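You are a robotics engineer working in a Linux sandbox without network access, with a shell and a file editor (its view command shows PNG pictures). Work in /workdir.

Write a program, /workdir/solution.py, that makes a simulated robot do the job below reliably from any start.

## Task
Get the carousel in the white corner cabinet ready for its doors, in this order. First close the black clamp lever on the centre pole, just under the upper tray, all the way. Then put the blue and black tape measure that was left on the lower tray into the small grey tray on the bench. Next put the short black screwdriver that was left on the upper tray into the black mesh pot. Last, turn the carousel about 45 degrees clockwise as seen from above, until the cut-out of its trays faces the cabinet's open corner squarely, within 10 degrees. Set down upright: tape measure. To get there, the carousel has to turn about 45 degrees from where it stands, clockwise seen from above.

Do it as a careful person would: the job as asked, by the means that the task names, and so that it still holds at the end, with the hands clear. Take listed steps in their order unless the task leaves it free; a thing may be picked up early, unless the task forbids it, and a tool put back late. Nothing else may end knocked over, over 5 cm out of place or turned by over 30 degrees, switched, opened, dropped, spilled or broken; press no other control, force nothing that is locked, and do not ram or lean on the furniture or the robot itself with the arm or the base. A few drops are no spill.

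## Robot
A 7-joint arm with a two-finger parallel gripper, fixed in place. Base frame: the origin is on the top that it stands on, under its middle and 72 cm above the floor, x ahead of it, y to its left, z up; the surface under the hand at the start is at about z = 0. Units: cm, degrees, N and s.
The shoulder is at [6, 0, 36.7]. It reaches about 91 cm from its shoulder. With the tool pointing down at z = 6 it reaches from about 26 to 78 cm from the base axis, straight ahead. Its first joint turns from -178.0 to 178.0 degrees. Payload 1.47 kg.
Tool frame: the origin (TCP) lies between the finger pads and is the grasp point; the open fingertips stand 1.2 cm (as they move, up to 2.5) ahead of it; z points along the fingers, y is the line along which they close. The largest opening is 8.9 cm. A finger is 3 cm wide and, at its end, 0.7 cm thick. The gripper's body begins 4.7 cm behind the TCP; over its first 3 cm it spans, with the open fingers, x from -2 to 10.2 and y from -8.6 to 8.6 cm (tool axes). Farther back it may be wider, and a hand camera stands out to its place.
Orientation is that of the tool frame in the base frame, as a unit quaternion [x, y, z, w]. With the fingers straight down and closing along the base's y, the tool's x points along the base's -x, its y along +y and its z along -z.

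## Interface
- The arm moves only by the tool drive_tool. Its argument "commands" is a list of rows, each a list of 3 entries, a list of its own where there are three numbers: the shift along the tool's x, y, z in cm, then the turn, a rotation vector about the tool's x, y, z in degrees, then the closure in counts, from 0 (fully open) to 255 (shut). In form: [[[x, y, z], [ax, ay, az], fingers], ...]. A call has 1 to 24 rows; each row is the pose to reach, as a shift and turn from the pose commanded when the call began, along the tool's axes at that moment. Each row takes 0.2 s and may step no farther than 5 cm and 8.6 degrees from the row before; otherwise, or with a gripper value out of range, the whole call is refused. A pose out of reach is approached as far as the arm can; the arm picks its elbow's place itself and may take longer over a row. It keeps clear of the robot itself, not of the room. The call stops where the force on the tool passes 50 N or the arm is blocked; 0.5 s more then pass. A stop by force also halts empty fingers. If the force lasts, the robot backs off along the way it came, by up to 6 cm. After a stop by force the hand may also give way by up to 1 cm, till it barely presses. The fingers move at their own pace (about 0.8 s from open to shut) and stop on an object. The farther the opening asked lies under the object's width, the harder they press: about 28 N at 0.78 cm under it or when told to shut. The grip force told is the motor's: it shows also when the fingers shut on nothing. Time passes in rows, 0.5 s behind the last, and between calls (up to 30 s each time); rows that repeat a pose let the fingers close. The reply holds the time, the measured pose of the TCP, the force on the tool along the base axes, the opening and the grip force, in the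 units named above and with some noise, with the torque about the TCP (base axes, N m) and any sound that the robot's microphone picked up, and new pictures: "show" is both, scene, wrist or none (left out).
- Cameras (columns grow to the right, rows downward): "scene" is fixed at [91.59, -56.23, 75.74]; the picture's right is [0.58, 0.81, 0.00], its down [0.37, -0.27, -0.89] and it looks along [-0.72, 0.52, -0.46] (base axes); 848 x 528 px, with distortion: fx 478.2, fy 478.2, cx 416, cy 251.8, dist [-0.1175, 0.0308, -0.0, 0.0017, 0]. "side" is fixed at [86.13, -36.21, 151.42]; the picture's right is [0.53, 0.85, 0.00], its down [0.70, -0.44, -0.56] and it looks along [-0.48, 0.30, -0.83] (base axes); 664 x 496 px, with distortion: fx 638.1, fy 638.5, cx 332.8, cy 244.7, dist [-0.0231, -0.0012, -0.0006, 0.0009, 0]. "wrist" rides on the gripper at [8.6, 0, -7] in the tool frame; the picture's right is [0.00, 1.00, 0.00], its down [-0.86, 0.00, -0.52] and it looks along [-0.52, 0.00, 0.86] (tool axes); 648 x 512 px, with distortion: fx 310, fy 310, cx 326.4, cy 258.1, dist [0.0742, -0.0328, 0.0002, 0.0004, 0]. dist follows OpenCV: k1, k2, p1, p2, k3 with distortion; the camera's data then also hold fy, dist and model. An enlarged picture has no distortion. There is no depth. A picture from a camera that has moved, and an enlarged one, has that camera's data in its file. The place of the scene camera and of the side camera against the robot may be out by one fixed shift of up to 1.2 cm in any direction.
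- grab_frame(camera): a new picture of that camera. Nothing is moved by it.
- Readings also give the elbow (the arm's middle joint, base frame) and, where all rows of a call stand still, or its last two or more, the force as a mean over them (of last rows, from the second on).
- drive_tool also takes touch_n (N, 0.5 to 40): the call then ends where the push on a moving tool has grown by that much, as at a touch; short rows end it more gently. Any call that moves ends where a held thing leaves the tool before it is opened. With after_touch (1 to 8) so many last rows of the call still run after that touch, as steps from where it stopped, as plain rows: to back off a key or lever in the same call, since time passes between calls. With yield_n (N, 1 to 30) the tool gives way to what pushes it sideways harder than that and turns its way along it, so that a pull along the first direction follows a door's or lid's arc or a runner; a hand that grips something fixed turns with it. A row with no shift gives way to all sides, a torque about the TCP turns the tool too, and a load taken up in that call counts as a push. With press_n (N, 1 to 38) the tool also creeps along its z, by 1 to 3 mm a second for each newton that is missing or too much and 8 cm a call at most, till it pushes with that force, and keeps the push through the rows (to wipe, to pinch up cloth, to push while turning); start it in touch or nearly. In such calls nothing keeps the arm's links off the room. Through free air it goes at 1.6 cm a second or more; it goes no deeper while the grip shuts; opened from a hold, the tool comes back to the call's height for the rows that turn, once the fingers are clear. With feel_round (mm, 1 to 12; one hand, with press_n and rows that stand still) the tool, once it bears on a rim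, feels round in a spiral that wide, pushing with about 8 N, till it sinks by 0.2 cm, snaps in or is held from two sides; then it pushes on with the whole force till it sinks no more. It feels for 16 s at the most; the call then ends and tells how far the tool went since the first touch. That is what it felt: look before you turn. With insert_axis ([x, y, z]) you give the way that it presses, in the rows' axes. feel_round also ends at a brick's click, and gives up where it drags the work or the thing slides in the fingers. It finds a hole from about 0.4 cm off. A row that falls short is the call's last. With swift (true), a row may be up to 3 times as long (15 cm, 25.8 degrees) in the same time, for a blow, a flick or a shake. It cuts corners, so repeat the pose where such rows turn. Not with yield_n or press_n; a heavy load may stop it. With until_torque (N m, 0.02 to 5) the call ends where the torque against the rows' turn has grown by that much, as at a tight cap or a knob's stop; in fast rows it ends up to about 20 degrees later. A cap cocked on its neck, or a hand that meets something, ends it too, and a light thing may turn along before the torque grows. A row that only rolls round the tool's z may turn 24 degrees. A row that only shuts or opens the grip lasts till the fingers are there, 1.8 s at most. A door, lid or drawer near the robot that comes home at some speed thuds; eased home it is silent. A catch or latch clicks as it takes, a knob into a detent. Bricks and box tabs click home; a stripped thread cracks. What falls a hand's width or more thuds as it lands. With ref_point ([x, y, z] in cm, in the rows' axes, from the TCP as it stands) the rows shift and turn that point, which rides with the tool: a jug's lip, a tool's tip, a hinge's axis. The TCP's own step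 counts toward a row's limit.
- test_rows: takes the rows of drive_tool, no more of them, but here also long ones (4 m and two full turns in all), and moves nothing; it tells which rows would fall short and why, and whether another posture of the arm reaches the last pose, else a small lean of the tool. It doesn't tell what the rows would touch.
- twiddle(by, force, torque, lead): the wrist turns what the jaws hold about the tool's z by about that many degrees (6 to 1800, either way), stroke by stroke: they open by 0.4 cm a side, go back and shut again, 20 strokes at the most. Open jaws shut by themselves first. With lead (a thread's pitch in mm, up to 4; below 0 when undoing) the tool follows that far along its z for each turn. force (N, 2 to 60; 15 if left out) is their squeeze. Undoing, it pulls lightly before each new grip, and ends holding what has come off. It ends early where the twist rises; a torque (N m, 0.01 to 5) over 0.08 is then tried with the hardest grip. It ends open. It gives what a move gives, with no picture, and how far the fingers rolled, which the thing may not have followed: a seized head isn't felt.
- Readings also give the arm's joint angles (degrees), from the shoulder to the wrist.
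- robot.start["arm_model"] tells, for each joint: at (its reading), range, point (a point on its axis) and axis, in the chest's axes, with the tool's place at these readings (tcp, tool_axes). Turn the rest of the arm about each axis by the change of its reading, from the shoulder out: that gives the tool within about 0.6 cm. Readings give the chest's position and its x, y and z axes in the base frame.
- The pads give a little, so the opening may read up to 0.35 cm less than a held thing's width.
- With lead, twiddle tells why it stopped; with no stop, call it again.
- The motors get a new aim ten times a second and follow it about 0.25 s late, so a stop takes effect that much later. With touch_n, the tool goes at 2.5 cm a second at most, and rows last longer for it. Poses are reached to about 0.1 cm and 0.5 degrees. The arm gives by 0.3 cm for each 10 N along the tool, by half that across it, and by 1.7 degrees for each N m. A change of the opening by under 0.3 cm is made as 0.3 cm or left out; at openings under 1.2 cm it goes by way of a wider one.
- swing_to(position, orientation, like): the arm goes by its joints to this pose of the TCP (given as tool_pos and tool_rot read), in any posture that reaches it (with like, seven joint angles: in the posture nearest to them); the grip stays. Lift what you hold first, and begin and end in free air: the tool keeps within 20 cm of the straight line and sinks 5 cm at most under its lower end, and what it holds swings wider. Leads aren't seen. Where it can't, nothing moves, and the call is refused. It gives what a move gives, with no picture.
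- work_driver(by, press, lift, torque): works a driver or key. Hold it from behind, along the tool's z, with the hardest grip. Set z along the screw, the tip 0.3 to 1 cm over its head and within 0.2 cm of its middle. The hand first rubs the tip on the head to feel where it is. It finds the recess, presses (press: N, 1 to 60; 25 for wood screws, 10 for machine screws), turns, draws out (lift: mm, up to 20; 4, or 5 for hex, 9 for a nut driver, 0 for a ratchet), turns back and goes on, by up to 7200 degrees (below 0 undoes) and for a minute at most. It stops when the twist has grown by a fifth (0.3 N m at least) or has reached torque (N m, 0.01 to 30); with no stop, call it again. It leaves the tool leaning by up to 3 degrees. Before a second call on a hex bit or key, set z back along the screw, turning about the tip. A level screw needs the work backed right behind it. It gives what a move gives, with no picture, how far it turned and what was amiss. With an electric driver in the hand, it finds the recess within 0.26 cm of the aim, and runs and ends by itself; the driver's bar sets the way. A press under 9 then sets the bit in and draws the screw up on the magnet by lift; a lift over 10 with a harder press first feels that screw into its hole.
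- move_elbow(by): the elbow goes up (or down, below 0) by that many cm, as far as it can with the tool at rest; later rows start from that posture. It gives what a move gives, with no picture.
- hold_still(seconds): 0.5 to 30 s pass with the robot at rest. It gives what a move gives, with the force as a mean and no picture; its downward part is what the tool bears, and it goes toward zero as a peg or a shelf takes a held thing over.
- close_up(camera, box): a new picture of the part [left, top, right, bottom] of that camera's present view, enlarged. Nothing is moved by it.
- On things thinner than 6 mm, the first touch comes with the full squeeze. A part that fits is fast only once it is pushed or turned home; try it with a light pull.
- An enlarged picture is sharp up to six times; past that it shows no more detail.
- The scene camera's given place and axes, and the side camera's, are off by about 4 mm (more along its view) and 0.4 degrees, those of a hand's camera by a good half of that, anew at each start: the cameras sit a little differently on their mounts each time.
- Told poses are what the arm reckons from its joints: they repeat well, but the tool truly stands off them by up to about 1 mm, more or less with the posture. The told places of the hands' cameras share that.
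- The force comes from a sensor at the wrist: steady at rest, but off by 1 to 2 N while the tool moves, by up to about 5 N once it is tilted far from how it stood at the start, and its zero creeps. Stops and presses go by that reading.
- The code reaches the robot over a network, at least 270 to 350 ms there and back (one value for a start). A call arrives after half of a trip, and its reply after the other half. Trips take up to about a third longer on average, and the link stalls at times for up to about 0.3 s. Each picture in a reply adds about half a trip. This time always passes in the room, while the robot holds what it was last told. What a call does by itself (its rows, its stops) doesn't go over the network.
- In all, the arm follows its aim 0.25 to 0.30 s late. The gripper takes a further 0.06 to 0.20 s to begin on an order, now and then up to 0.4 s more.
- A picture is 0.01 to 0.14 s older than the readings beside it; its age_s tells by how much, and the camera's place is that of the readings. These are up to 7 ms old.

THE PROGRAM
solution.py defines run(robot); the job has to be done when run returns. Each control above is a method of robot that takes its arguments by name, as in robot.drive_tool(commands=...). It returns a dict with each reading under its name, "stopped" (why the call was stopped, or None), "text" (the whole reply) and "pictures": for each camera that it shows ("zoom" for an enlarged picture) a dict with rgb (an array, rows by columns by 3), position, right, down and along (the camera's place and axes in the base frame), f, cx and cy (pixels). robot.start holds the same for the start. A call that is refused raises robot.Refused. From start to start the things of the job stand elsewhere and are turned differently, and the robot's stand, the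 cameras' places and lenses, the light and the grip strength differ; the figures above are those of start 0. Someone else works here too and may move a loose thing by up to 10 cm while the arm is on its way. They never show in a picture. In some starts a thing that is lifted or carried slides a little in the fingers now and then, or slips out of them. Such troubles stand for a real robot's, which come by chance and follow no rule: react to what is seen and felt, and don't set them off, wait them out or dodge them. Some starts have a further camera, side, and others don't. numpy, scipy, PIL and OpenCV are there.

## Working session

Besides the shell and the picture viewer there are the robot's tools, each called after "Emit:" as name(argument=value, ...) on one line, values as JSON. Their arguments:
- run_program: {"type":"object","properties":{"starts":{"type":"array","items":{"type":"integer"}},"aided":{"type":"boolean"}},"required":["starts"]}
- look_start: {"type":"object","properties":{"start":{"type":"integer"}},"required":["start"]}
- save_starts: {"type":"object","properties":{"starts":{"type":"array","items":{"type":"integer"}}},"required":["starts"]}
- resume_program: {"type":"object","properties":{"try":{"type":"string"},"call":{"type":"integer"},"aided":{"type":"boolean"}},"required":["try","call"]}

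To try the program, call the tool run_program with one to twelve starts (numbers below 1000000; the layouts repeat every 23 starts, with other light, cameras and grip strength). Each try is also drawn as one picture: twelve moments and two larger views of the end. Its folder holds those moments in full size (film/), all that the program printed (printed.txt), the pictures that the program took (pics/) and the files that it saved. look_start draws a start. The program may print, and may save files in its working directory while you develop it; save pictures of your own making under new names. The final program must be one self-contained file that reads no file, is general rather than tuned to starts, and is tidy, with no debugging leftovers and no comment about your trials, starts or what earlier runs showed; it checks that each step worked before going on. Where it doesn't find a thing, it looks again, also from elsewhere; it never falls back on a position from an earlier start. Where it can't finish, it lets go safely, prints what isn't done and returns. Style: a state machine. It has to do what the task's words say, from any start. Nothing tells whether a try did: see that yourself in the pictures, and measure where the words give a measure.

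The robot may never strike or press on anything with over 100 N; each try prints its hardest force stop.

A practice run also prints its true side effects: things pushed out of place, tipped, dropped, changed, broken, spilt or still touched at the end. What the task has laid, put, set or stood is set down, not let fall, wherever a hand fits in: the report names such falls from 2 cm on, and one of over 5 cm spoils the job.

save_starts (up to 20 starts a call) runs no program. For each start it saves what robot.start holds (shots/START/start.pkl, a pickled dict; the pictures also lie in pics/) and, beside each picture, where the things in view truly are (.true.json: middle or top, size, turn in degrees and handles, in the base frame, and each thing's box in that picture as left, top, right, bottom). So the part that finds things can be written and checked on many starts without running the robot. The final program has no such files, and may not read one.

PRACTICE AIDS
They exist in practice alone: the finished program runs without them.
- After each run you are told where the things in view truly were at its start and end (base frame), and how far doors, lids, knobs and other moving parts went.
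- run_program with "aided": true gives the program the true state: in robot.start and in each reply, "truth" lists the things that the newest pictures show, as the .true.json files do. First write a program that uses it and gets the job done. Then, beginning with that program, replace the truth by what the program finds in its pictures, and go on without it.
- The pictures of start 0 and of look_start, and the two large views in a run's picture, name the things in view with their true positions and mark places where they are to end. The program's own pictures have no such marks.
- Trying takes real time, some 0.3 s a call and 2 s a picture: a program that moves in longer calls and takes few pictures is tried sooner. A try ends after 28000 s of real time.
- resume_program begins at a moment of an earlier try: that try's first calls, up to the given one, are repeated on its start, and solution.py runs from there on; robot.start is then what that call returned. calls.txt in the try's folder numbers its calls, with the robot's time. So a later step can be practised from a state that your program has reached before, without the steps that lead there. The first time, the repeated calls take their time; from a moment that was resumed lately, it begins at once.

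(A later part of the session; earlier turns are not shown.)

```bash
cd /workdir; ls; ls src dev; wc -l src/*.py; cat dev/dbg.py; cat dev/run.py; cat dev/mk.sh
```

```text
dev
m.png
m0.png
m1.png
m2.png
m3.png
m7.png
m_003_start4.png
m_003_start5.png
m_side.png
m_wrist.png
pics
runs
shots
solution.py
src
start0
summ.py
dev:
aid.py
aid0.py
dbg.py
e1.py
e2.py
e3.py
e4.py
e5.py
fake.py
g1.py
g2.py
g3.py
g4.py
g5.py
g6.py
g7.py
g8.py
kin.py
lay.py
lib.py
log.pkl
mk.sh
mounts.pkl
moves.pkl
run.py
t1.py
u.py
v1.py
v10.py
v11.py
v12.py
v13.py
v14.py
v15.py
v16.py
v17.py
v18.py
v19.py
v2.py
v20.py
v21.py
v22.py
v3.py
v4.py
v5.py
v6.py
v7.py
v8.py
v9.py

src:
a_geom.py
b_shapes.py
c_plan.py
d_vision.py
e_motion.py
f_work.py
g_eyes.py
h_job.py
  117 src/a_geom.py
  128 src/b_shapes.py
  359 src/c_plan.py
  404 src/d_vision.py
  123 src/e_motion.py
  168 src/f_work.py
  189 src/g_eyes.py
  211 src/h_job.py
 1699 total

import pickle,time
def truth_room(robot,room):
    T={t['name']:t for t in robot.start['truth']}
    C=T['carousel'];P=np.array(C['pivot'][:2]);h=np.array(C['handles'])[:,:2].mean(0)-P
    room.cabinet=flat_frame(P[0],P[1],round((bearing(h)-C['now'])/45)*45);room.turn=C['now']
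    return T
class Tap:
    """logs every call"""
    def __init__(s,robot,verbose=True): s.r=robot;s.start=robot.start;s.Refused=robot.Refused;s.log=[];s.moves=[];s.verbose=verbose;s.tag='';s.n=0
    def __getattr__(s,n):
        f=getattr(s.r,n)
        def g(**k):
            s.n+=1
            try: r=f(**k)
            except s.Refused as e: print('  #%d REFUSED'%s.n,n,e); raise
            if s.verbose:
                if n=='swing_to': print('  #%d swing'%s.n,r['t'],np.round(k['like']).astype(int).tolist(),'dev %.1f'%np.abs(np.array(r['joint angles'])-k['like']).max(),r['tool_pos'],r['grip_width'],r['contact_force'],r['stopped'] or '',[l for l in r['text'].split('\n') if 'hear' in l] or '')
                elif n in('drive_tool','hold_still'): print('  #%d'%s.n,n[:5],r['t'],len(k.get('commands',[])),r['tool_pos'],'F',r['contact_force'],'w',r['grip_width'],r['grasp_force'],(r['stopped'] or '')[:60],[l for l in r['text'].split('\n') if 'sound' in l or 'hear' in l] or '')
            if 'tool_pos' in r: s.moves.append((s.n,n,k,{a:b for a,b in r.items() if a not in('pictures','truth')}))
            for c,p in r.get('pictures',{}).items():
                s.log.append(dict(tag=s.tag,cam=c,n=s.n,pic=p,truth=r.get('truth'),q=s.last['joint angles'],pos=s.last['tool_pos'],rot=s.last['tool_rot'],w=s.last['grip_width']) if hasattr(s,'last') else dict(tag=s.tag,cam=c,n=s.n,pic=p,truth=r.get('truth')))
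            if 'tool_pos' in r: s.last=r
            return r
        return g
    def save(s): pickle.dump(s.log,open('log.pkl','wb'));pickle.dump(s.moves,open('moves.pkl','wb'))
NAMES={'tape':'tape measure','driver':'stubby screwdriver','pot':'pen pot','bin':'grey fittings tray'}
def truth_pose(t,n):
    if n=='bin': return flat_frame(*t['top'][:2],t['yaw'])
    if n=='pot': return flat_frame(*t['centre'][:2],0)
    if n=='driver': return flat_frame(*t['centre'][:2],t['yaw'],t['centre'][2]-1.7)@DRIVER_REST
    return flat_frame(*t['centre'][:2],t['yaw'],t['centre'][2])
def truth_things(T,room):
    for n,k in NAMES.items():
        if k in T: room.things[n]=truth_pose(T[k],n)
def _report(eyes,name,pose):
    T={t['name']:t for t in eyes.robot.log[-1]['truth'] or []}
    if pose is None: print('    spot',name,None);return
    o=''
    if NAMES[name] in T:
        t=T[NAMES[name]];TP=truth_pose(t,name);o='err %s yaw %.1f tilt %s'%(np.round((pose[:3,3]-TP[:3,3]),2),wrap(bearing(pose[:3,0])-bearing(TP[:3,0]),180 if name=='bin' else 360),t.get('tilt'))
    print('    spot',name,np.round(pose[:3,3],1),'%.0f'%bearing(pose[:3,0]),'score %.2f'%Finder(name,eyes.view(eyes.robot.log[-1]['pic'])).score(pose),o)
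def _wrap(cls,n,after):
    f=getattr(cls,n)
    def g(s,*a,**k):
        if hasattr(s,'robot') and n not in('study_tray','square_up','spot'): s.robot.tag=n+' '+' '.join(x for x in a if isinstance(x,str))
        t=time.process_time();r=f(s,*a,**k);after(s,r,time.process_time()-t,*a);return r
    setattr(cls,n,g)
def _cab(s):
    room=s.room;o='    cab %s yaw %.2f turn %.2f mount %s'%(np.round(room.cabinet[:2,3],2),bearing(room.cabinet[:3,0]),room.turn,np.round(s.ribs.error,2))
    T={t['name']:t for t in s.robot.log[-1]['truth'] or []}
    if 'carousel' in T: o+=' true %s %.1f'%(T['carousel']['pivot'][:2],T['carousel']['now'])
    print(o)
_wrap(Eyes,'find',lambda s,r,t,n:_report(s,n,r))
_wrap(Eyes,'confirm',lambda s,r,t,n:_report(s,n,r))
_wrap(Eyes,'study_tray',lambda s,r,t,*a:(print('    study',r),_cab(s)))
_wrap(Eyes,'square_up',lambda s,r,t:_cab(s))
_wrap(Eyes,'measure_lever',lambda s,r,t:print('    lever',r))
_wrap(Eyes,'tape_is_in_bin',lambda s,r,t:(print('    in bin',r),_report(s,'tape',s.room.things['tape'])))
_wrap(Eyes,'driver_is_in_pot',lambda s,r,t:print('    in pot',r))
_wrap(Strategist,'transfer',lambda s,r,t,n,q:print('    grasp w',r[0].width,'twist',r[0].twist,'flat',r[0].flat,'lean %.0f'%np.degrees(np.arccos(-(s.room.things[n]@r[0].tool)[2,2])),'cam',np.sign((s.room.things[n]@r[0].tool)[2,0]),'staged',bool(r[2]),'%.1fs'%t))
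def run(robot):
    robot=Tap(robot)
    try: Job(robot).run()
    finally: robot.save()
#!/bin/bash
cd /workdir; cat src/[a-h]*.py dev/dbg.py dev/$1 > solution.py
```

```bash
cd /workdir; cat src/a_geom.py src/b_shapes.py src/c_plan.py
```

```text
"""Get the corner cabinet's carousel ready for its doors.

A state machine closes the clamp lever, moves the tape measure to the grey tray and the
screwdriver to the mesh pot, and turns the carousel square. The program knows the shapes of
the things and of the arm; where they are it finds in its pictures. Units: cm, degrees, N.
"""
import itertools
from collections import Counter, namedtuple

import cv2
import numpy as np
from scipy.optimize import least_squares, minimize
from scipy.spatial.transform import Rotation

X, Y, Z = np.eye(3)


# ---------------------------------------------------------------- geometry

def unit(v):
    v = np.asarray(v, float)
    return v / np.linalg.norm(v, axis=-1, keepdims=True)


def rot(axis, degrees):
    """Rotation matrix about an axis, or a stack of them for an array of angles."""
    x, y, z = unit(axis)
    k = np.array([[0, -z, y], [z, 0, -x], [-y, x, 0]])
    a = np.radians(degrees)[..., None, None]
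    return np.eye(3) + np.sin(a) * k + (1 - np.cos(a)) * (k @ k)


def heading(degrees):
    a = np.radians(degrees)
    return np.stack([np.cos(a), np.sin(a), np.zeros_like(a)], -1)


def bearing(v):
    return np.degrees(np.arctan2(v[1], v[0]))


def wrap(degrees, period=360):
    return (degrees + period / 2) % period - period / 2


def frame(origin, axes=np.eye(3)):
    pose = np.eye(4)
    pose[:3, :3], pose[:3, 3] = axes, origin
    return pose


def flat_frame(x, y, yaw, z=0.0):
    return frame([x, y, z], rot(Z, yaw))


def tool_frame(tcp, along, closing):
    """Tool pose whose fingers point along one direction and close along another."""
    z = unit(along)
    y = unit(closing - z * (closing @ z))
    return frame(tcp, np.column_stack([np.cross(y, z), y, z]))


def shifted(pose, by):
    return frame(pose[:3, 3] + by, pose[:3, :3])


def backed_off(pose, by):
    return shifted(pose, -by * pose[:3, 2])


def to_base(pose, points):
    return np.asarray(points, float) @ pose[:3, :3].T + pose[:3, 3]


def to_local(pose, points):
    return (np.asarray(points, float) - pose[:3, 3]) @ pose[:3, :3]


def offset(a, b):
    """Shift and rotation vector that lead from pose a to pose b, in a's axes."""
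    step = np.linalg.inv(a) @ b
    return step[:3, 3], Rotation.from_matrix(step[:3, :3]).as_rotvec(degrees=True)


def between(a, b, step=1.5, turn=5.0):
    """Poses along the straight way from a to b, without a."""
    shift, spin = offset(a, b)
    n = int(np.ceil(max(np.linalg.norm(shift) / step, np.linalg.norm(spin) / turn, 1)))
    return [a @ frame(shift * t, Rotation.from_rotvec(spin * t, degrees=True).as_matrix())
            for t in np.arange(1, n + 1) / n]


def arc(radius, first, last, count, z=0.0):
    return radius * heading(np.linspace(first, last, count)) + z * Z


def beyond(*excess):
    """Signed distance to a solid from the amounts by which each of its sides is passed."""
    outside = np.sqrt(sum(np.maximum(e, 0) ** 2 for e in excess))
    return outside + np.minimum(np.maximum.reduce(excess), 0)


def box_distance(p, low, high):
    return beyond(*[np.maximum(low[i] - p[..., i], p[..., i] - high[i]) for i in range(3)])


def post_distance(p, x, y, radius, low, high):
    return beyond(np.hypot(p[..., 0] - x, p[..., 1] - y) - radius,
                  np.maximum(low - p[..., 2], p[..., 2] - high))


def rod_distance(p, a, b, radius):
    a, b = np.asarray(a, float), np.asarray(b, float)
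    t = np.clip((p - a) @ (b - a) / ((b - a) @ (b - a)), 0, 1)
    return np.linalg.norm(p - a - t[..., None] * (b - a), axis=-1) - radius


# ---------------------------------------------------------------- shapes
# Cabinet frame: origin on the bench under the pole, x out through the open corner.
# Carousel frame: the same origin, x through the middle of the trays' cut-out.

LOWER_TRAY, UPPER_TRAY = 9.4, 40.9
TRAY_DEPTH, TRAY_LIP = 2.3, 1.2
RAIL_RADIUS, RAIL_HEIGHT, RAIL_EDGE = 40.25, 4.3, 7.8
RIB_RADII, RIB_END = np.arange(9.0, 37.1, 3.5), 49.7
POLE_RADIUS, TURN_TO_MAKE = 1.25, 45.0
PANEL_INNER, PANEL_OUTER, PANEL_FRONT, PANEL_BACK, PANEL_TOP = 42.1, 44.0, 9.5, -46.8, 85.5
LEVER_BEARING, LEVER_PIVOT, LEVER_TRAVEL = -93.0, np.array([7.4, 34.6]), 70.0
LEVER_SPINE = np.array([[7.6, 34.6], [8.1, 31.3], [10.3, 28.2], [13.9, 26.9]])
BIN_HALF, BIN_HEIGHT, BIN_FLOOR = np.array([5.2, 7.2]), 4.6, 0.3
POT_RADIUS, POT_HEIGHT, POT_FLOOR = 4.0, 9.8, 0.6
STAND_TOP = 10.0
STAND_LOW, STAND_HIGH, MAST = (-14, -13.2, 0), (14, 21.2, STAND_TOP), (-9.5, 16.5)

# Along the bench's edges, from the pole: its front edge, and room kept for the doors and tools.
BENCH_EDGE, DOOR_TOP, CLUTTER_TOP = 77.2, 5.8, 6.5
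BENCH = (-50, -50, 0), (BENCH_EDGE, 150, 0)
LEVELS = UPPER_TRAY, STAND_TOP, LOWER_TRAY, DOOR_TOP, 0.0
DOOR_SIDES, DOOR_ENDS = ((-16.4, 14.3), (19.5, 49.8)), (55.8, 130.0)
BENCH_CLUTTER = [((-17, 55, 0), (50.5, 137, DOOR_TOP)), ((26, 55, 0), (34, 62, 11)), ((-1, 55, 0), (7, 62, 11)),
                 ((39, 21, 0), (47, 49, 5.5)), ((-60, 44, 0), (-17, 140, 10))]


def rail_outline():
    """The rail round a carousel tray, in the carousel frame."""
    edge = [(2.7, 2.7), (4.2, 2.3), (7.5, 2.6), (20, RAIL_EDGE), (35, RAIL_EDGE), (37.3, 7.1), (39.2, 5.2)]
    half = np.column_stack([edge, np.zeros(len(edge))]) @ rot(Z, -45).T
    half = np.vstack([half, arc(RAIL_RADIUS, -41.7, -180, 56)])
    return np.vstack([half, half[-2:0:-1] * [1, -1, 1]])


def rail_distance_map(reach=60, cell=0.1):
    size = int(2 * reach / cell) + 1
    inside = np.zeros((size, size), np.uint8)
    cv2.fillPoly(inside, [np.round((rail_outline()[:, :2] + reach) / cell).astype(np.int32)], 1)
    table = cell * (cv2.distanceTransform(1 - inside, cv2.DIST_L2, 5)
                    - cv2.distanceTransform(inside, cv2.DIST_L2, 5))

    def look_up(p):
        i = np.clip((p[..., :2] + reach) / cell + 0.5, 0, size - 1).astype(int)
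        return table[i[..., 1], i[..., 0]]
    return look_up


outside_rail = rail_distance_map()


def lever_points(points, opening):
    """Points (radius, height) of the open lever at another opening, in the carousel frame."""
    a = np.radians(LEVER_TRAVEL - opening)
    turn = np.array([[np.cos(a), np.sin(a)], [-np.sin(a), np.cos(a)]])
    r, z = np.moveaxis((np.asarray(points) - LEVER_PIVOT) @ turn.T + LEVER_PIVOT, -1, 0)
    return r[..., None] * heading(LEVER_BEARING) + z[..., None] * Z


def tape_distance(p):
    face = np.where(p[..., 2] > 0, np.hypot(p[..., 0], p[..., 2]) - 3.6,
                    beyond(np.abs(p[..., 0]) - 3.6, -3.35 - p[..., 2]))
    return beyond(face, np.abs(p[..., 1]) - 1.75)


def driver_distance(p):
    return np.minimum(rod_distance(p, (-3.0, 0, 0), (-1.0, 0, 0), 1.8), rod_distance(p, (0, 0, 0), (4.4, 0, 0), 0.3))


def pot_distance(p):
    return beyond(np.abs(np.hypot(p[..., 0], p[..., 1]) - POT_RADIUS) - 0.2, p[..., 2] - POT_HEIGHT)


def bin_distance(p):
    flare = 0.1 * np.clip(BIN_HEIGHT - p[..., 2], 0, BIN_HEIGHT)
    wall = beyond(np.abs(p[..., 0]) - BIN_HALF[0] + flare, np.abs(p[..., 1]) - BIN_HALF[1] + flare)
    return beyond(np.abs(wall) - 0.15, p[..., 2] - BIN_HEIGHT)


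SOLIDS = {"tape": tape_distance, "driver": driver_distance, "pot": pot_distance, "bin": bin_distance}
TAPE_HALF_HEIGHT, DRIVER_TIP, HANDLE_WIDTH = 3.35, 4.8, 3.5
DRIVER_REST = frame(1.33 * Z, rot(Y, 6.6))
LOAD_BALLS = {
    "tape": np.array([(x, 0, z, 1.6) for x in (-2, 0, 2) for z in (-1.75, 0)] + [(-1, 0, 1.6, 1.6), (1.2, 0, 1.6, 1.7)]
                     + [(x, y, -3.05, 0.3) for x in (-3.3, 3.3) for y in (-1.25, 1.25)]),
    "driver": np.array([(-3.0, 0, 0, 1.8), (-2, 0, 0, 1.7), (-0.7, 0, 0, 1.4), (1.6, 0, 0, 0.3), (3, 0, 0, 0.3),
                        (4.5, 0, 0, 0.3)])}


# Balls that cover the arm's links, with all joints at zero: link, x, y, z, radius.
LINK_BALLS = np.array([
    (0, 6, 0, 14, 5.0), (0, 6, 0, 19, 4.8), (0, 6, 0, 24, 4.8), (0, 6, 0, 29, 4.9),
    (0, 6, -1, 36, 5.1), (0, 6, 3, 36.7, 5.0),
    (1, 6, 7.3, 36.7, 5.4), (1, 6, 7.3, 42, 5.3), (1, 6, 7.3, 47, 5.2), (1, 6, 0, 47, 4.9),
    (1, 6, 0, 52, 4.6), (1, 6, 0, 56, 4.5),
    (2, 6.8, 0, 60, 4.5), (2, 9, 1, 63.5, 4.5), (2, 11.25, 1.5, 66, 4.8), (2, 11.25, -3, 66, 4.4),
    (3, 11.25, -7.3, 66, 4.7), (3, 7.4, -7.2, 70, 4.2), (3, 3.5, -6.6, 74, 4.6), (3, 3.5, -3, 74, 4.3),
    (3, 3.5, 0.3, 74, 4.6), (3, 3.5, 0, 79, 4.4), (3, 3.5, 0, 83, 4.4),
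    (4, 3.5, -0.5, 86.5, 4.4), (4, 3.5, -4.5, 90.5, 3.9), (4, 3.5, -6.6, 95, 3.7),
    (4, 3.5, -6.2, 100.25, 4.4), (4, 3.5, -2.5, 100.25, 4.1),
    (5, 3.5, 0.3, 100.25, 4.3), (5, -0.4, 0, 100.6, 4.1), (5, -4.2, 0, 100.3, 4.4), (5, -3.6, 0, 104.5, 4.2)])

# Shoulder, elbow and wrist, with all joints at zero: link and point.
BENDS = ((0, (6, 0, 36.7)), (2, (11.25, 0, 66)), (4, (3.5, 0, 100.25)))

# Balls that cover the gripper's body and what is mounted on it, in the tool frame.
BODY_BALLS = np.array(
    [(0, 0, -16.5, 4.0), (0, -4.4, -16.5, 1.4), (-4.2, 0, -8.8, 1.9), (-4.2, 0, -10.8, 1.9),
     (9.3, 0, -8.2, 2.4), (6.2, 0, -10.6, 1.3)]
    + [(0, y, -13, 3.8) for y in (-1.2, 1.2)] + [(0, y, -9.7, 3.2) for y in (-2.1, 2.1)]
    + [(x, y, -6.3, 1.9) for x in (-0.9, 0.9) for y in (-3.5, -1.2, 1.2, 3.5)])
FULL_OPENING = 8.89


def finger_reach(opening):
    """How far the fingertips stand ahead of the TCP."""
    return np.interp(opening, [0, 3.7, 6.0, 7.5, FULL_OPENING], [2.5, 2.4, 2.1, 1.7, 1.2])


def finger_balls(opening):
    half, tip = opening / 2, finger_reach(opening)
    knee = [np.interp(opening, [0, 3.7, FULL_OPENING], v) for v in ([4.3, 6.0, 7.8], [-4.4, -5.0, -6.8])]
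    balls = [(x, half + 0.33, tip - back, 0.4) for x in (-1.25, 1.25) for back in (0.35, 1.5, 2.6, 3.7)]
    balls += [(0, half + 0.33, tip - 0.35, 0.4), (0, half + 0.6, tip - 1.4, 0.8), (0, half + 0.6, tip - 2.9, 0.8)]
    balls += [(x, half + 0.9, tip - 4.6, 0.9) for x in (-0.7, 0.7)]
    balls += [(0, half + 2.4, tip - 6.0, 1.2), (0, *knee, 1.2)]
    return np.vstack([balls, np.array(balls) * [1, -1, 1, 1]])


# ---------------------------------------------------------------- planning

class Room:
    """What the arm has to keep clear of. Things are named so that a step can leave some out."""

    def __init__(self):
        self.cabinet = None
        self.turn = 0.0
        self.lever_opening = LEVER_TRAVEL
        self.things = {}

    @property
    def carousel(self):
        return self.cabinet @ flat_frame(0, 0, self.turn)

    def over_bench(self, points):
        """How far points lie inside the bench's front edge."""
        return BENCH_EDGE - to_local(self.cabinet, points) @ heading(-45)

    def has_surface(self, level, points):
        """Whether there is something to rest on at this level, above or below the points."""
        if level in (LOWER_TRAY, UPPER_TRAY):
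            return outside_rail(to_local(self.carousel, points)) < 0
        if level == STAND_TOP:
            return box_distance(points * [1, 1, 0], STAND_LOW, STAND_HIGH) <= 0
        along = to_local(self.cabinet, points * [1, 1, 0]) @ rot(Z, -45)
        if level == DOOR_TOP:
            return box_distance(along, *BENCH_CLUTTER[0]) <= 0
        return box_distance(along, *BENCH) <= 0

    def level_under(self, point):
        """Height of the surface under a point; minus infinity off the bench."""
        return next((level for level in LEVELS if level < point[2] and self.has_surface(level, point)), -np.inf)

    def distance(self, points, without=()):
        c = to_local(self.cabinet, points)
        mirrored = np.stack([c[..., 0], np.abs(c[..., 1]), c[..., 2]], -1) @ rot(Z, -45)
        bench = c @ rot(Z, -45)
        parts = [
            c[..., 2],
            box_distance(points, STAND_LOW, STAND_HIGH),
            post_distance(points, *MAST, 3.0, 0, 92),
            post_distance(points, MAST[0] + 4, MAST[1] - 1, 8.0, 76, 92),
            box_distance(mirrored, (PANEL_BACK, PANEL_INNER, 0), (PANEL_FRONT, PANEL_OUTER, PANEL_TOP)),
            box_distance(mirrored, (PANEL_BACK, -3, 82), (PANEL_FRONT, PANEL_OUTER, PANEL_TOP)),
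            box_distance(mirrored, (PANEL_BACK, -3, 0), (PANEL_FRONT, PANEL_OUTER, 2.5)),
            post_distance(c, 0, 0, 27, 77.5, PANEL_TOP),
            post_distance(c, 0, 0, 3.2, 70, PANEL_TOP)]
        parts += [box_distance(bench, low, high) for low, high in BENCH_CLUTTER]
        if "hub" not in without:
            parts += [post_distance(c, 0, 0, POLE_RADIUS + 0.1, 0, PANEL_TOP),
                      post_distance(c, 0, 0, 3.6, 29, 39), post_distance(c, 0, 0, 6.0, 32, 39),
                      post_distance(c, 0, 0, 8.6, 34, 39)]
        t = to_local(self.carousel, points)
        out, z = outside_rail(t), t[..., 2]
        for level in (LOWER_TRAY, UPPER_TRAY):
            parts += [beyond(out - TRAY_LIP, np.maximum(level - TRAY_DEPTH - z, z - level)),
                      beyond(np.abs(out), np.maximum(level - z, z - level - RAIL_HEIGHT)) - 0.35]
        if "lever" not in without:
            spine = lever_points(LEVER_SPINE, self.lever_opening)
            parts += [rod_distance(t, a, b, 1.0) for a, b in zip(spine, spine[1:])]
        parts += [SOLIDS[name](to_local(pose, points)) for name, pose in self.things.items() if name not in without]
        return np.minimum.reduce(parts)


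class Arm:
    """Kinematics, from the robot's own arm model. All methods take stacks of postures."""

    def __init__(self, start):
        model = start["arm_model"]
        points, axes = np.array(model["point"], float), unit(model["axis"])
        tcp, tool = np.array(model["tcp"], float), np.array(model["tool_axes"], float).T
        for i in range(7):
            back = rot(axes[i], -model["at"][i])
            points[i + 1:] = (points[i + 1:] - points[i]) @ back.T + points[i]
            axes[i + 1:] = axes[i + 1:] @ back.T
            tcp, tool = back @ (tcp - points[i]) + points[i], back @ tool
        chest = np.array(start["chest position"], float)
        self.points, self.axes = points + chest, axes
        self.tool = frame(tcp + chest, Rotation.from_matrix(tool).as_matrix())
        self.low, self.high = np.array(model["range"], float).T + [[4], [-4]]

    def links(self, q):
        q = np.atleast_2d(q)
        joints = np.tile(np.eye(4), (7, len(q), 1, 1))
        for i in range(7):
            turn = rot(self.axes[i], q[:, i])
            joints[i, :, :3, :3], joints[i, :, :3, 3] = turn, self.points[i] - turn @ self.points[i]
            if i:
                joints[i] = joints[i - 1] @ joints[i]
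        return joints

    def pose(self, q):
        return self.links(q)[6] @ self.tool

    def swivel(self, links):
        """How far the elbow is turned down from the top, about the line from shoulder to wrist."""
        shoulder, elbow, wrist = (links[i, :, :3, :3] @ point + links[i, :, :3, 3] for i, point in BENDS)
        axis = unit(wrist - shoulder)
        out, up = (unit(np.cross(axis, v)) for v in (elbow - shoulder, Z))
        return np.degrees(np.arccos(np.clip((out * up).sum(1), -1, 1)))

    def reach(self, poses, seeds, rounds=40):
        """Postures near the seeds that reach the poses, and which of them do."""
        q = np.array(np.atleast_2d(seeds), float)
        poses = np.broadcast_to(poses, (len(q), 4, 4))
        left = np.arange(len(q))
        for _ in range(rounds):
            links = self.links(q[left])
            tool, goal = links[6] @ self.tool, poses[left]
            spin = Rotation.from_matrix(goal[:, :3, :3] @ tool[:, :3, :3].transpose(0, 2, 1)).as_rotvec()
            error = np.hstack([goal[:, :3, 3] - tool[:, :3, 3], 25 * spin])
            size = np.linalg.norm(error, axis=1)
            axes = np.einsum("knij,kj->nki", links[..., :3, :3], self.axes)
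            at = np.einsum("knij,kj->nki", links[..., :3, :3], self.points) + links[..., :3, 3].transpose(1, 0, 2)
            jacobian = np.concatenate([np.cross(axes, tool[:, None, :3, 3] - at), 25 * axes], 2)
            normal = jacobian.transpose(0, 2, 1) @ jacobian + (0.5 + size)[:, None, None] * np.eye(6)
            step = np.degrees(jacobian @ np.linalg.solve(normal, error[..., None]))[..., 0]
            step *= np.minimum(1, 30 / (np.abs(step).max(1, keepdims=True) + 1e-9))
            q[left] = np.clip(q[left] + step, self.low, self.high)
            left = left[size > 0.03]
            if not len(left):
                break
        reached = np.ones(len(q), bool)
        reached[left] = False
        return q, reached


class Planner:
    """Finds postures and joint paths that keep the arm, the hand and its load in free air."""

    ARM_MARGIN, BODY_MARGIN, MOST_SWIVEL = 1.5, 0.5, 76.0
    JOINT_WEIGHT = np.array([1.2, 1.2, 1.0, 1.0, 0.6, 0.6, 0.3])

    def __init__(self, arm, room):
        self.arm, self.room = arm, room
        self.random = np.random.default_rng(0)
        self.link = LINK_BALLS[:, 0].astype(int)
        z = LINK_BALLS[:, 3]
        self.folding = np.nonzero((self.link[:, None] <= 1) & (z[None] > 78) & (z[None] - z[:, None] > 33))

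    def hand_balls(self, opening, load):
        body = BODY_BALLS + [0, 0, 0, self.BODY_MARGIN]
        return np.vstack([body, finger_balls(opening)] + ([] if load is None else [load]))

    def hand_gaps(self, poses, opening, load=None, without=()):
        balls, poses = self.hand_balls(opening, load), np.asarray(poses)
        points = balls[:, :3] @ poses[..., :3, :3].swapaxes(-1, -2) + poses[..., None, :3, 3]
        return self.room.distance(points, without) - balls[:, 3]

    def arm_gaps(self, links, opening, load=None):
        """Room left round the links, and between the robot's own parts."""
        own = links[self.link]
        points = (np.einsum("knij,kj->kni", own[..., :3, :3], LINK_BALLS[:, 1:4]) + own[..., :3, 3]).swapaxes(0, 1)
        radius, moving, inner = LINK_BALLS[:, 4], self.link > 0, self.link <= 3
        gaps = [self.room.distance(points[:, moving]) - radius[moving] - self.ARM_MARGIN]
        i, j = self.folding
        gaps.append(np.linalg.norm(points[:, i] - points[:, j], axis=-1) - radius[i] - radius[j] - 1.0)
        tool = links[6] @ self.arm.tool
        balls = self.hand_balls(opening, load)
        balls = balls[(balls[:, 3] > 0.7) & (balls[:, 2] > -12)]
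        local = (points[:, inner] - tool[:, None, :3, 3]) @ tool[:, :3, :3]
        square = (local ** 2).sum(-1)[..., None] + (balls[:, :3] ** 2).sum(-1) - 2 * local @ balls[:, :3].T
        gaps.append((np.sqrt(np.maximum(square, 0)) - balls[:, 3]).min(-1) - radius[inner] - 1.5)
        gaps.append((self.MOST_SWIVEL - self.arm.swivel(links)[:, None]) / 4)
        return np.hstack(gaps)

    def gaps(self, q, opening, load=None):
        """All the gaps of a posture on the move: above whatever lies about, and a load over the bench."""
        links = self.arm.links(q)
        tool, balls = links[6] @ self.arm.tool, self.hand_balls(opening, load)
        lowest = (tool[:, 2, :3] @ balls[:, :3].T + tool[:, 2, 3:] - balls[:, 3]).min(1, keepdims=True)
        gaps = [self.arm_gaps(links, opening, load), self.hand_gaps(tool, opening, load), lowest - CLUTTER_TOP]
        if load is not None:
            gaps.append(self.room.over_bench(tool[:, None, :3, 3]) - 2)
        return np.hstack(gaps)

    def hand_clearance(self, poses, opening, load=None, without=()):
        return self.hand_gaps(poses, opening, load, without).min(-1)

    def arm_clearance(self, q, opening, load=None):
        return self.arm_gaps(self.arm.links(q), opening, load).min(1)

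    def effort(self, a, b):
        return np.linalg.norm((a - b) * self.JOINT_WEIGHT, axis=-1)

    def follow(self, q, courses, opening, load=None):
        """Drive postures along their courses as the arm would: last postures and least clearance."""
        least = self.arm_clearance(q, opening, load)
        for poses in np.swapaxes(courses, 0, 1):
            after, reached = self.arm.reach(poses, q, 10)
            limits = np.minimum(after - self.arm.low, self.arm.high - after).min(1) / 2 - 0.5
            least = np.minimum.reduce([least, self.arm_clearance(after, opening, load), limits])
            least[~reached | (np.abs(after - q).max(1) > 25)] = -9
            q = after
        return q, least

    def ranked(self, courses, merits, near, opening, load=None):
        """Ways to drive the courses (rows of tool poses), best first: course index, first and last posture."""
        order, ways = np.argsort(-np.asarray(merits)), []
        for batch in np.split(order, range(32, len(order), 32))[:8] if len(order) else []:
            q, index = self.postures(np.asarray(courses)[batch, 0], near, opening, load, max(20, 400 // len(batch)))
            if len(q):
                last, room = self.follow(q, np.asarray(courses)[batch[index], 1:], opening, load)
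                worth = np.asarray(merits)[batch[index]] + np.minimum(room, 2.5) - self.effort(q, near) / 50
                ways += [way[1:] for way in zip(room, worth, batch[index], q, last) if way[0] > 0]
            if len({way[1] for way in ways}) >= 8:
                break
        distinct = []
        for _, i, first, last in sorted(ways, key=lambda way: -way[0]):
            if len(distinct) < 12 and all(i != j or self.effort(first, q) > 40 for j, q, _ in distinct):
                distinct.append((i, first, last))
        return distinct

    def postures(self, poses, near, opening, load=None, tries=24):
        """Postures that reach the poses with the links clear, and the index of each one's pose."""
        poses = np.asarray(poses).reshape(-1, 4, 4)
        index = np.repeat(np.arange(len(poses)), tries)
        wrist = poses[index, :3, 3] - 24 * poses[index, :3, 2] - self.arm.points[0]
        seeds = self.random.uniform([-70, -30, -110, 30, -170, -60, -170], [70, 100, 110, 160, 170, 150, 170],
                                    (len(index), 7))
        seeds[:, 0] += bearing(wrist.T)
        seeds[::6] = near + self.random.normal(0, 15, seeds[::6].shape)
        seeds[::tries] = near
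        q, good = self.arm.reach(poses[index], np.clip(seeds, self.arm.low, self.arm.high))
        good &= (np.abs(q[:, 0]) < 150) & (np.abs(q[:, 2]) < 140) & (q[:, 1] > -60) & (q[:, 3] > 22)
        q, index = q[good], index[good]
        good = self.arm_clearance(q, opening, load) > 0 if len(q) else []
        return q[good], index[good]


class PathSearch:
    """Looks for joint waypoints from a posture to any of some goals: first a free way, then a roomy one."""

    LEAST, COMFORT, SPACING = 0.5, 3.0, 3.5

    def __init__(self, planner, start, goals, opening, load):
        self.effort, self.random, self.arm = planner.effort, planner.random, planner.arm
        self.weight = planner.JOINT_WEIGHT
        self.gaps = lambda q: planner.gaps(q, opening, load)
        self.ends = np.array([start, *goals], float)
        self.spare = self.gaps(self.ends).min(1) - 0.1

    def slack(self, q, margin):
        """Clearance beyond a margin that tapers towards tight ends."""
        needed = np.minimum(margin, (self.spare + 0.04 * self.effort(q[:, None], self.ends)).min(1))
        return self.gaps(q).min(1) - needed

    def line(self, a, b):
        return np.linspace(a, b, int(self.effort(a, b) / 1.2) + 3)[1:]

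    def is_free(self, a, b, margin):
        line = self.line(a, b)
        return self.slack(line[::4], margin).min() >= 0 and self.slack(line, margin).min() >= 0

    def find(self, rounds):
        for goal in self.ends[1:5]:
            if self.is_free(self.ends[0], goal, self.COMFORT - 0.5):
                return [self.ends[0], goal]
        way = self.connect(rounds)
        if way is None:
            return None
        way = self.straighten(way, np.full(len(way), self.LEAST))
        band = self.relax(way)
        if band is None:
            return way
        return self.straighten(band, np.minimum(0.8 * self.gaps(band).min(1), self.COMFORT - 0.6))

    def crawl(self, q, target, steps):
        """Go towards a target, sliding along what is in the way. Returns the postures passed."""
        passed = []
        for _ in range(steps):
            line = self.line(q, target)[:40]
            free = np.append(self.slack(line, self.LEAST) >= 0, False).argmin()
            if free > 2 or free == len(line):
                q = line[free - 1]
            else:
                towards = unit((target - q) * self.weight)
                moves = 3.0 * unit(towards + self.random.normal(0, 0.8, (30, 7))) / self.weight
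                tries = np.clip(q + moves, self.arm.low, self.arm.high)
                slack = self.slack(np.vstack([tries, (q + tries) / 2]), self.LEAST).reshape(2, -1).min(0)
                gain = self.effort(q, target) - self.effort(tries, target)
                gain = np.where(slack >= 0, gain + 2 * np.minimum(slack, 0.8), -9)
                if gain.max() < 0.8:
                    break
                q = tries[gain.argmax()]
            passed.append(q)
            if self.effort(q, target) < 1e-6:
                break
        return passed

    def connect(self, rounds):
        """Grow random trees from the start and from the goals until they meet."""
        nodes = [[self.ends[0]], list(self.ends[1:])]
        parents = [[None] * len(roots) for roots in nodes]

        def grow(side, target, steps):
            i = int(np.argmin(self.effort(np.array(nodes[side]), target)))
            for q in self.crawl(nodes[side][i], target, steps):
                nodes[side].append(q)
                parents[side].append(i)
                i = len(nodes[side]) - 1
            return i

        def branch(side, i):
            while i is not None:
                yield nodes[side][i]
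                i = parents[side][i]

        for k in range(rounds):
            side, tips = k % 2, [0, 0]
            middle = self.ends[0] + self.random.uniform() * (self.random.choice(self.ends[1:]) - self.ends[0])
            target = middle + self.random.normal(0, self.random.uniform(0, 20 + k), 7)
            tips[side] = grow(side, np.clip(target, self.arm.low, self.arm.high), 10)
            tips[1 - side] = grow(1 - side, nodes[side][tips[side]], 25)
            if self.effort(nodes[0][tips[0]], nodes[1][tips[1]]) < 1e-6:
                return list(branch(0, tips[0]))[::-1] + list(branch(1, tips[1]))[1:]
        return None

    def straighten(self, way, margins):
        """Leave out the waypoints that are not needed to keep the margins."""
        short, i = [way[0]], 0
        while i < len(way) - 1:
            for j in range(len(way) - 1, i, -1):
                line = self.line(way[i], way[j])
                needed = np.interp(np.linspace(i, j, len(line) + 1)[1:], np.arange(len(way)), margins)
                if j == i + 1 or all(self.slack(line[::n], needed[::n]).min() >= 0 for n in (6, 1)):
                    break
            short.append(way[j])
            i = j
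        return short

    def relax(self, way):
        """Treat the way as an elastic band that obstacles push away; returns its roomiest free state."""
        probes = np.vstack([np.zeros(7), 0.3 * np.diag(1 / self.weight)])
        band, best, least_cost = np.array(way), None, np.inf
        for _ in range(45):
            along = np.append(0, np.cumsum(self.effort(band[1:], band[:-1])))
            even = np.linspace(0, along[-1], int(along[-1] / self.SPACING) + 3)
            band = np.column_stack([np.interp(even, along, joint) for joint in band.T])
            room = self.gaps(band).min(1)
            cost = len(band) + (np.maximum(self.COMFORT - room, 0) ** 2).sum()
            if cost < least_cost and self.slack((band[1:] + band[:-1]) / 2, self.LEAST - 0.2).min() >= 0:
                best, least_cost = band.copy(), cost
            tension = np.clip(0.2 * room[1:-1, None] - 0.1, 0.02, 0.5)
            band[1:-1] += tension * (band[2:] + band[:-2] - 2 * band[1:-1])
            tight = 1 + np.nonzero(room[1:-1] < self.COMFORT)[0]
            if len(tight):
                gaps = self.gaps((band[tight, None] + probes).reshape(-1, 7)).reshape(len(tight), 8, -1)
                soft = -0.3 * np.log(np.exp(-gaps / 0.3).sum(-1))
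                slope = (soft[:, 1:] - soft[:, :1]) / 0.3
                tangent = unit((band[tight + 1] - band[tight - 1]) * self.weight)
                slope -= tangent * (slope * tangent).sum(1, keepdims=True)
                push = np.clip(0.15 * (self.COMFORT - room[tight, None]), 0, 0.3)
                step = slope * push / ((slope ** 2).sum(1, keepdims=True) + 0.05) / self.weight
                band[tight] = np.clip(band[tight] + step, self.arm.low, self.arm.high)
        return best
```

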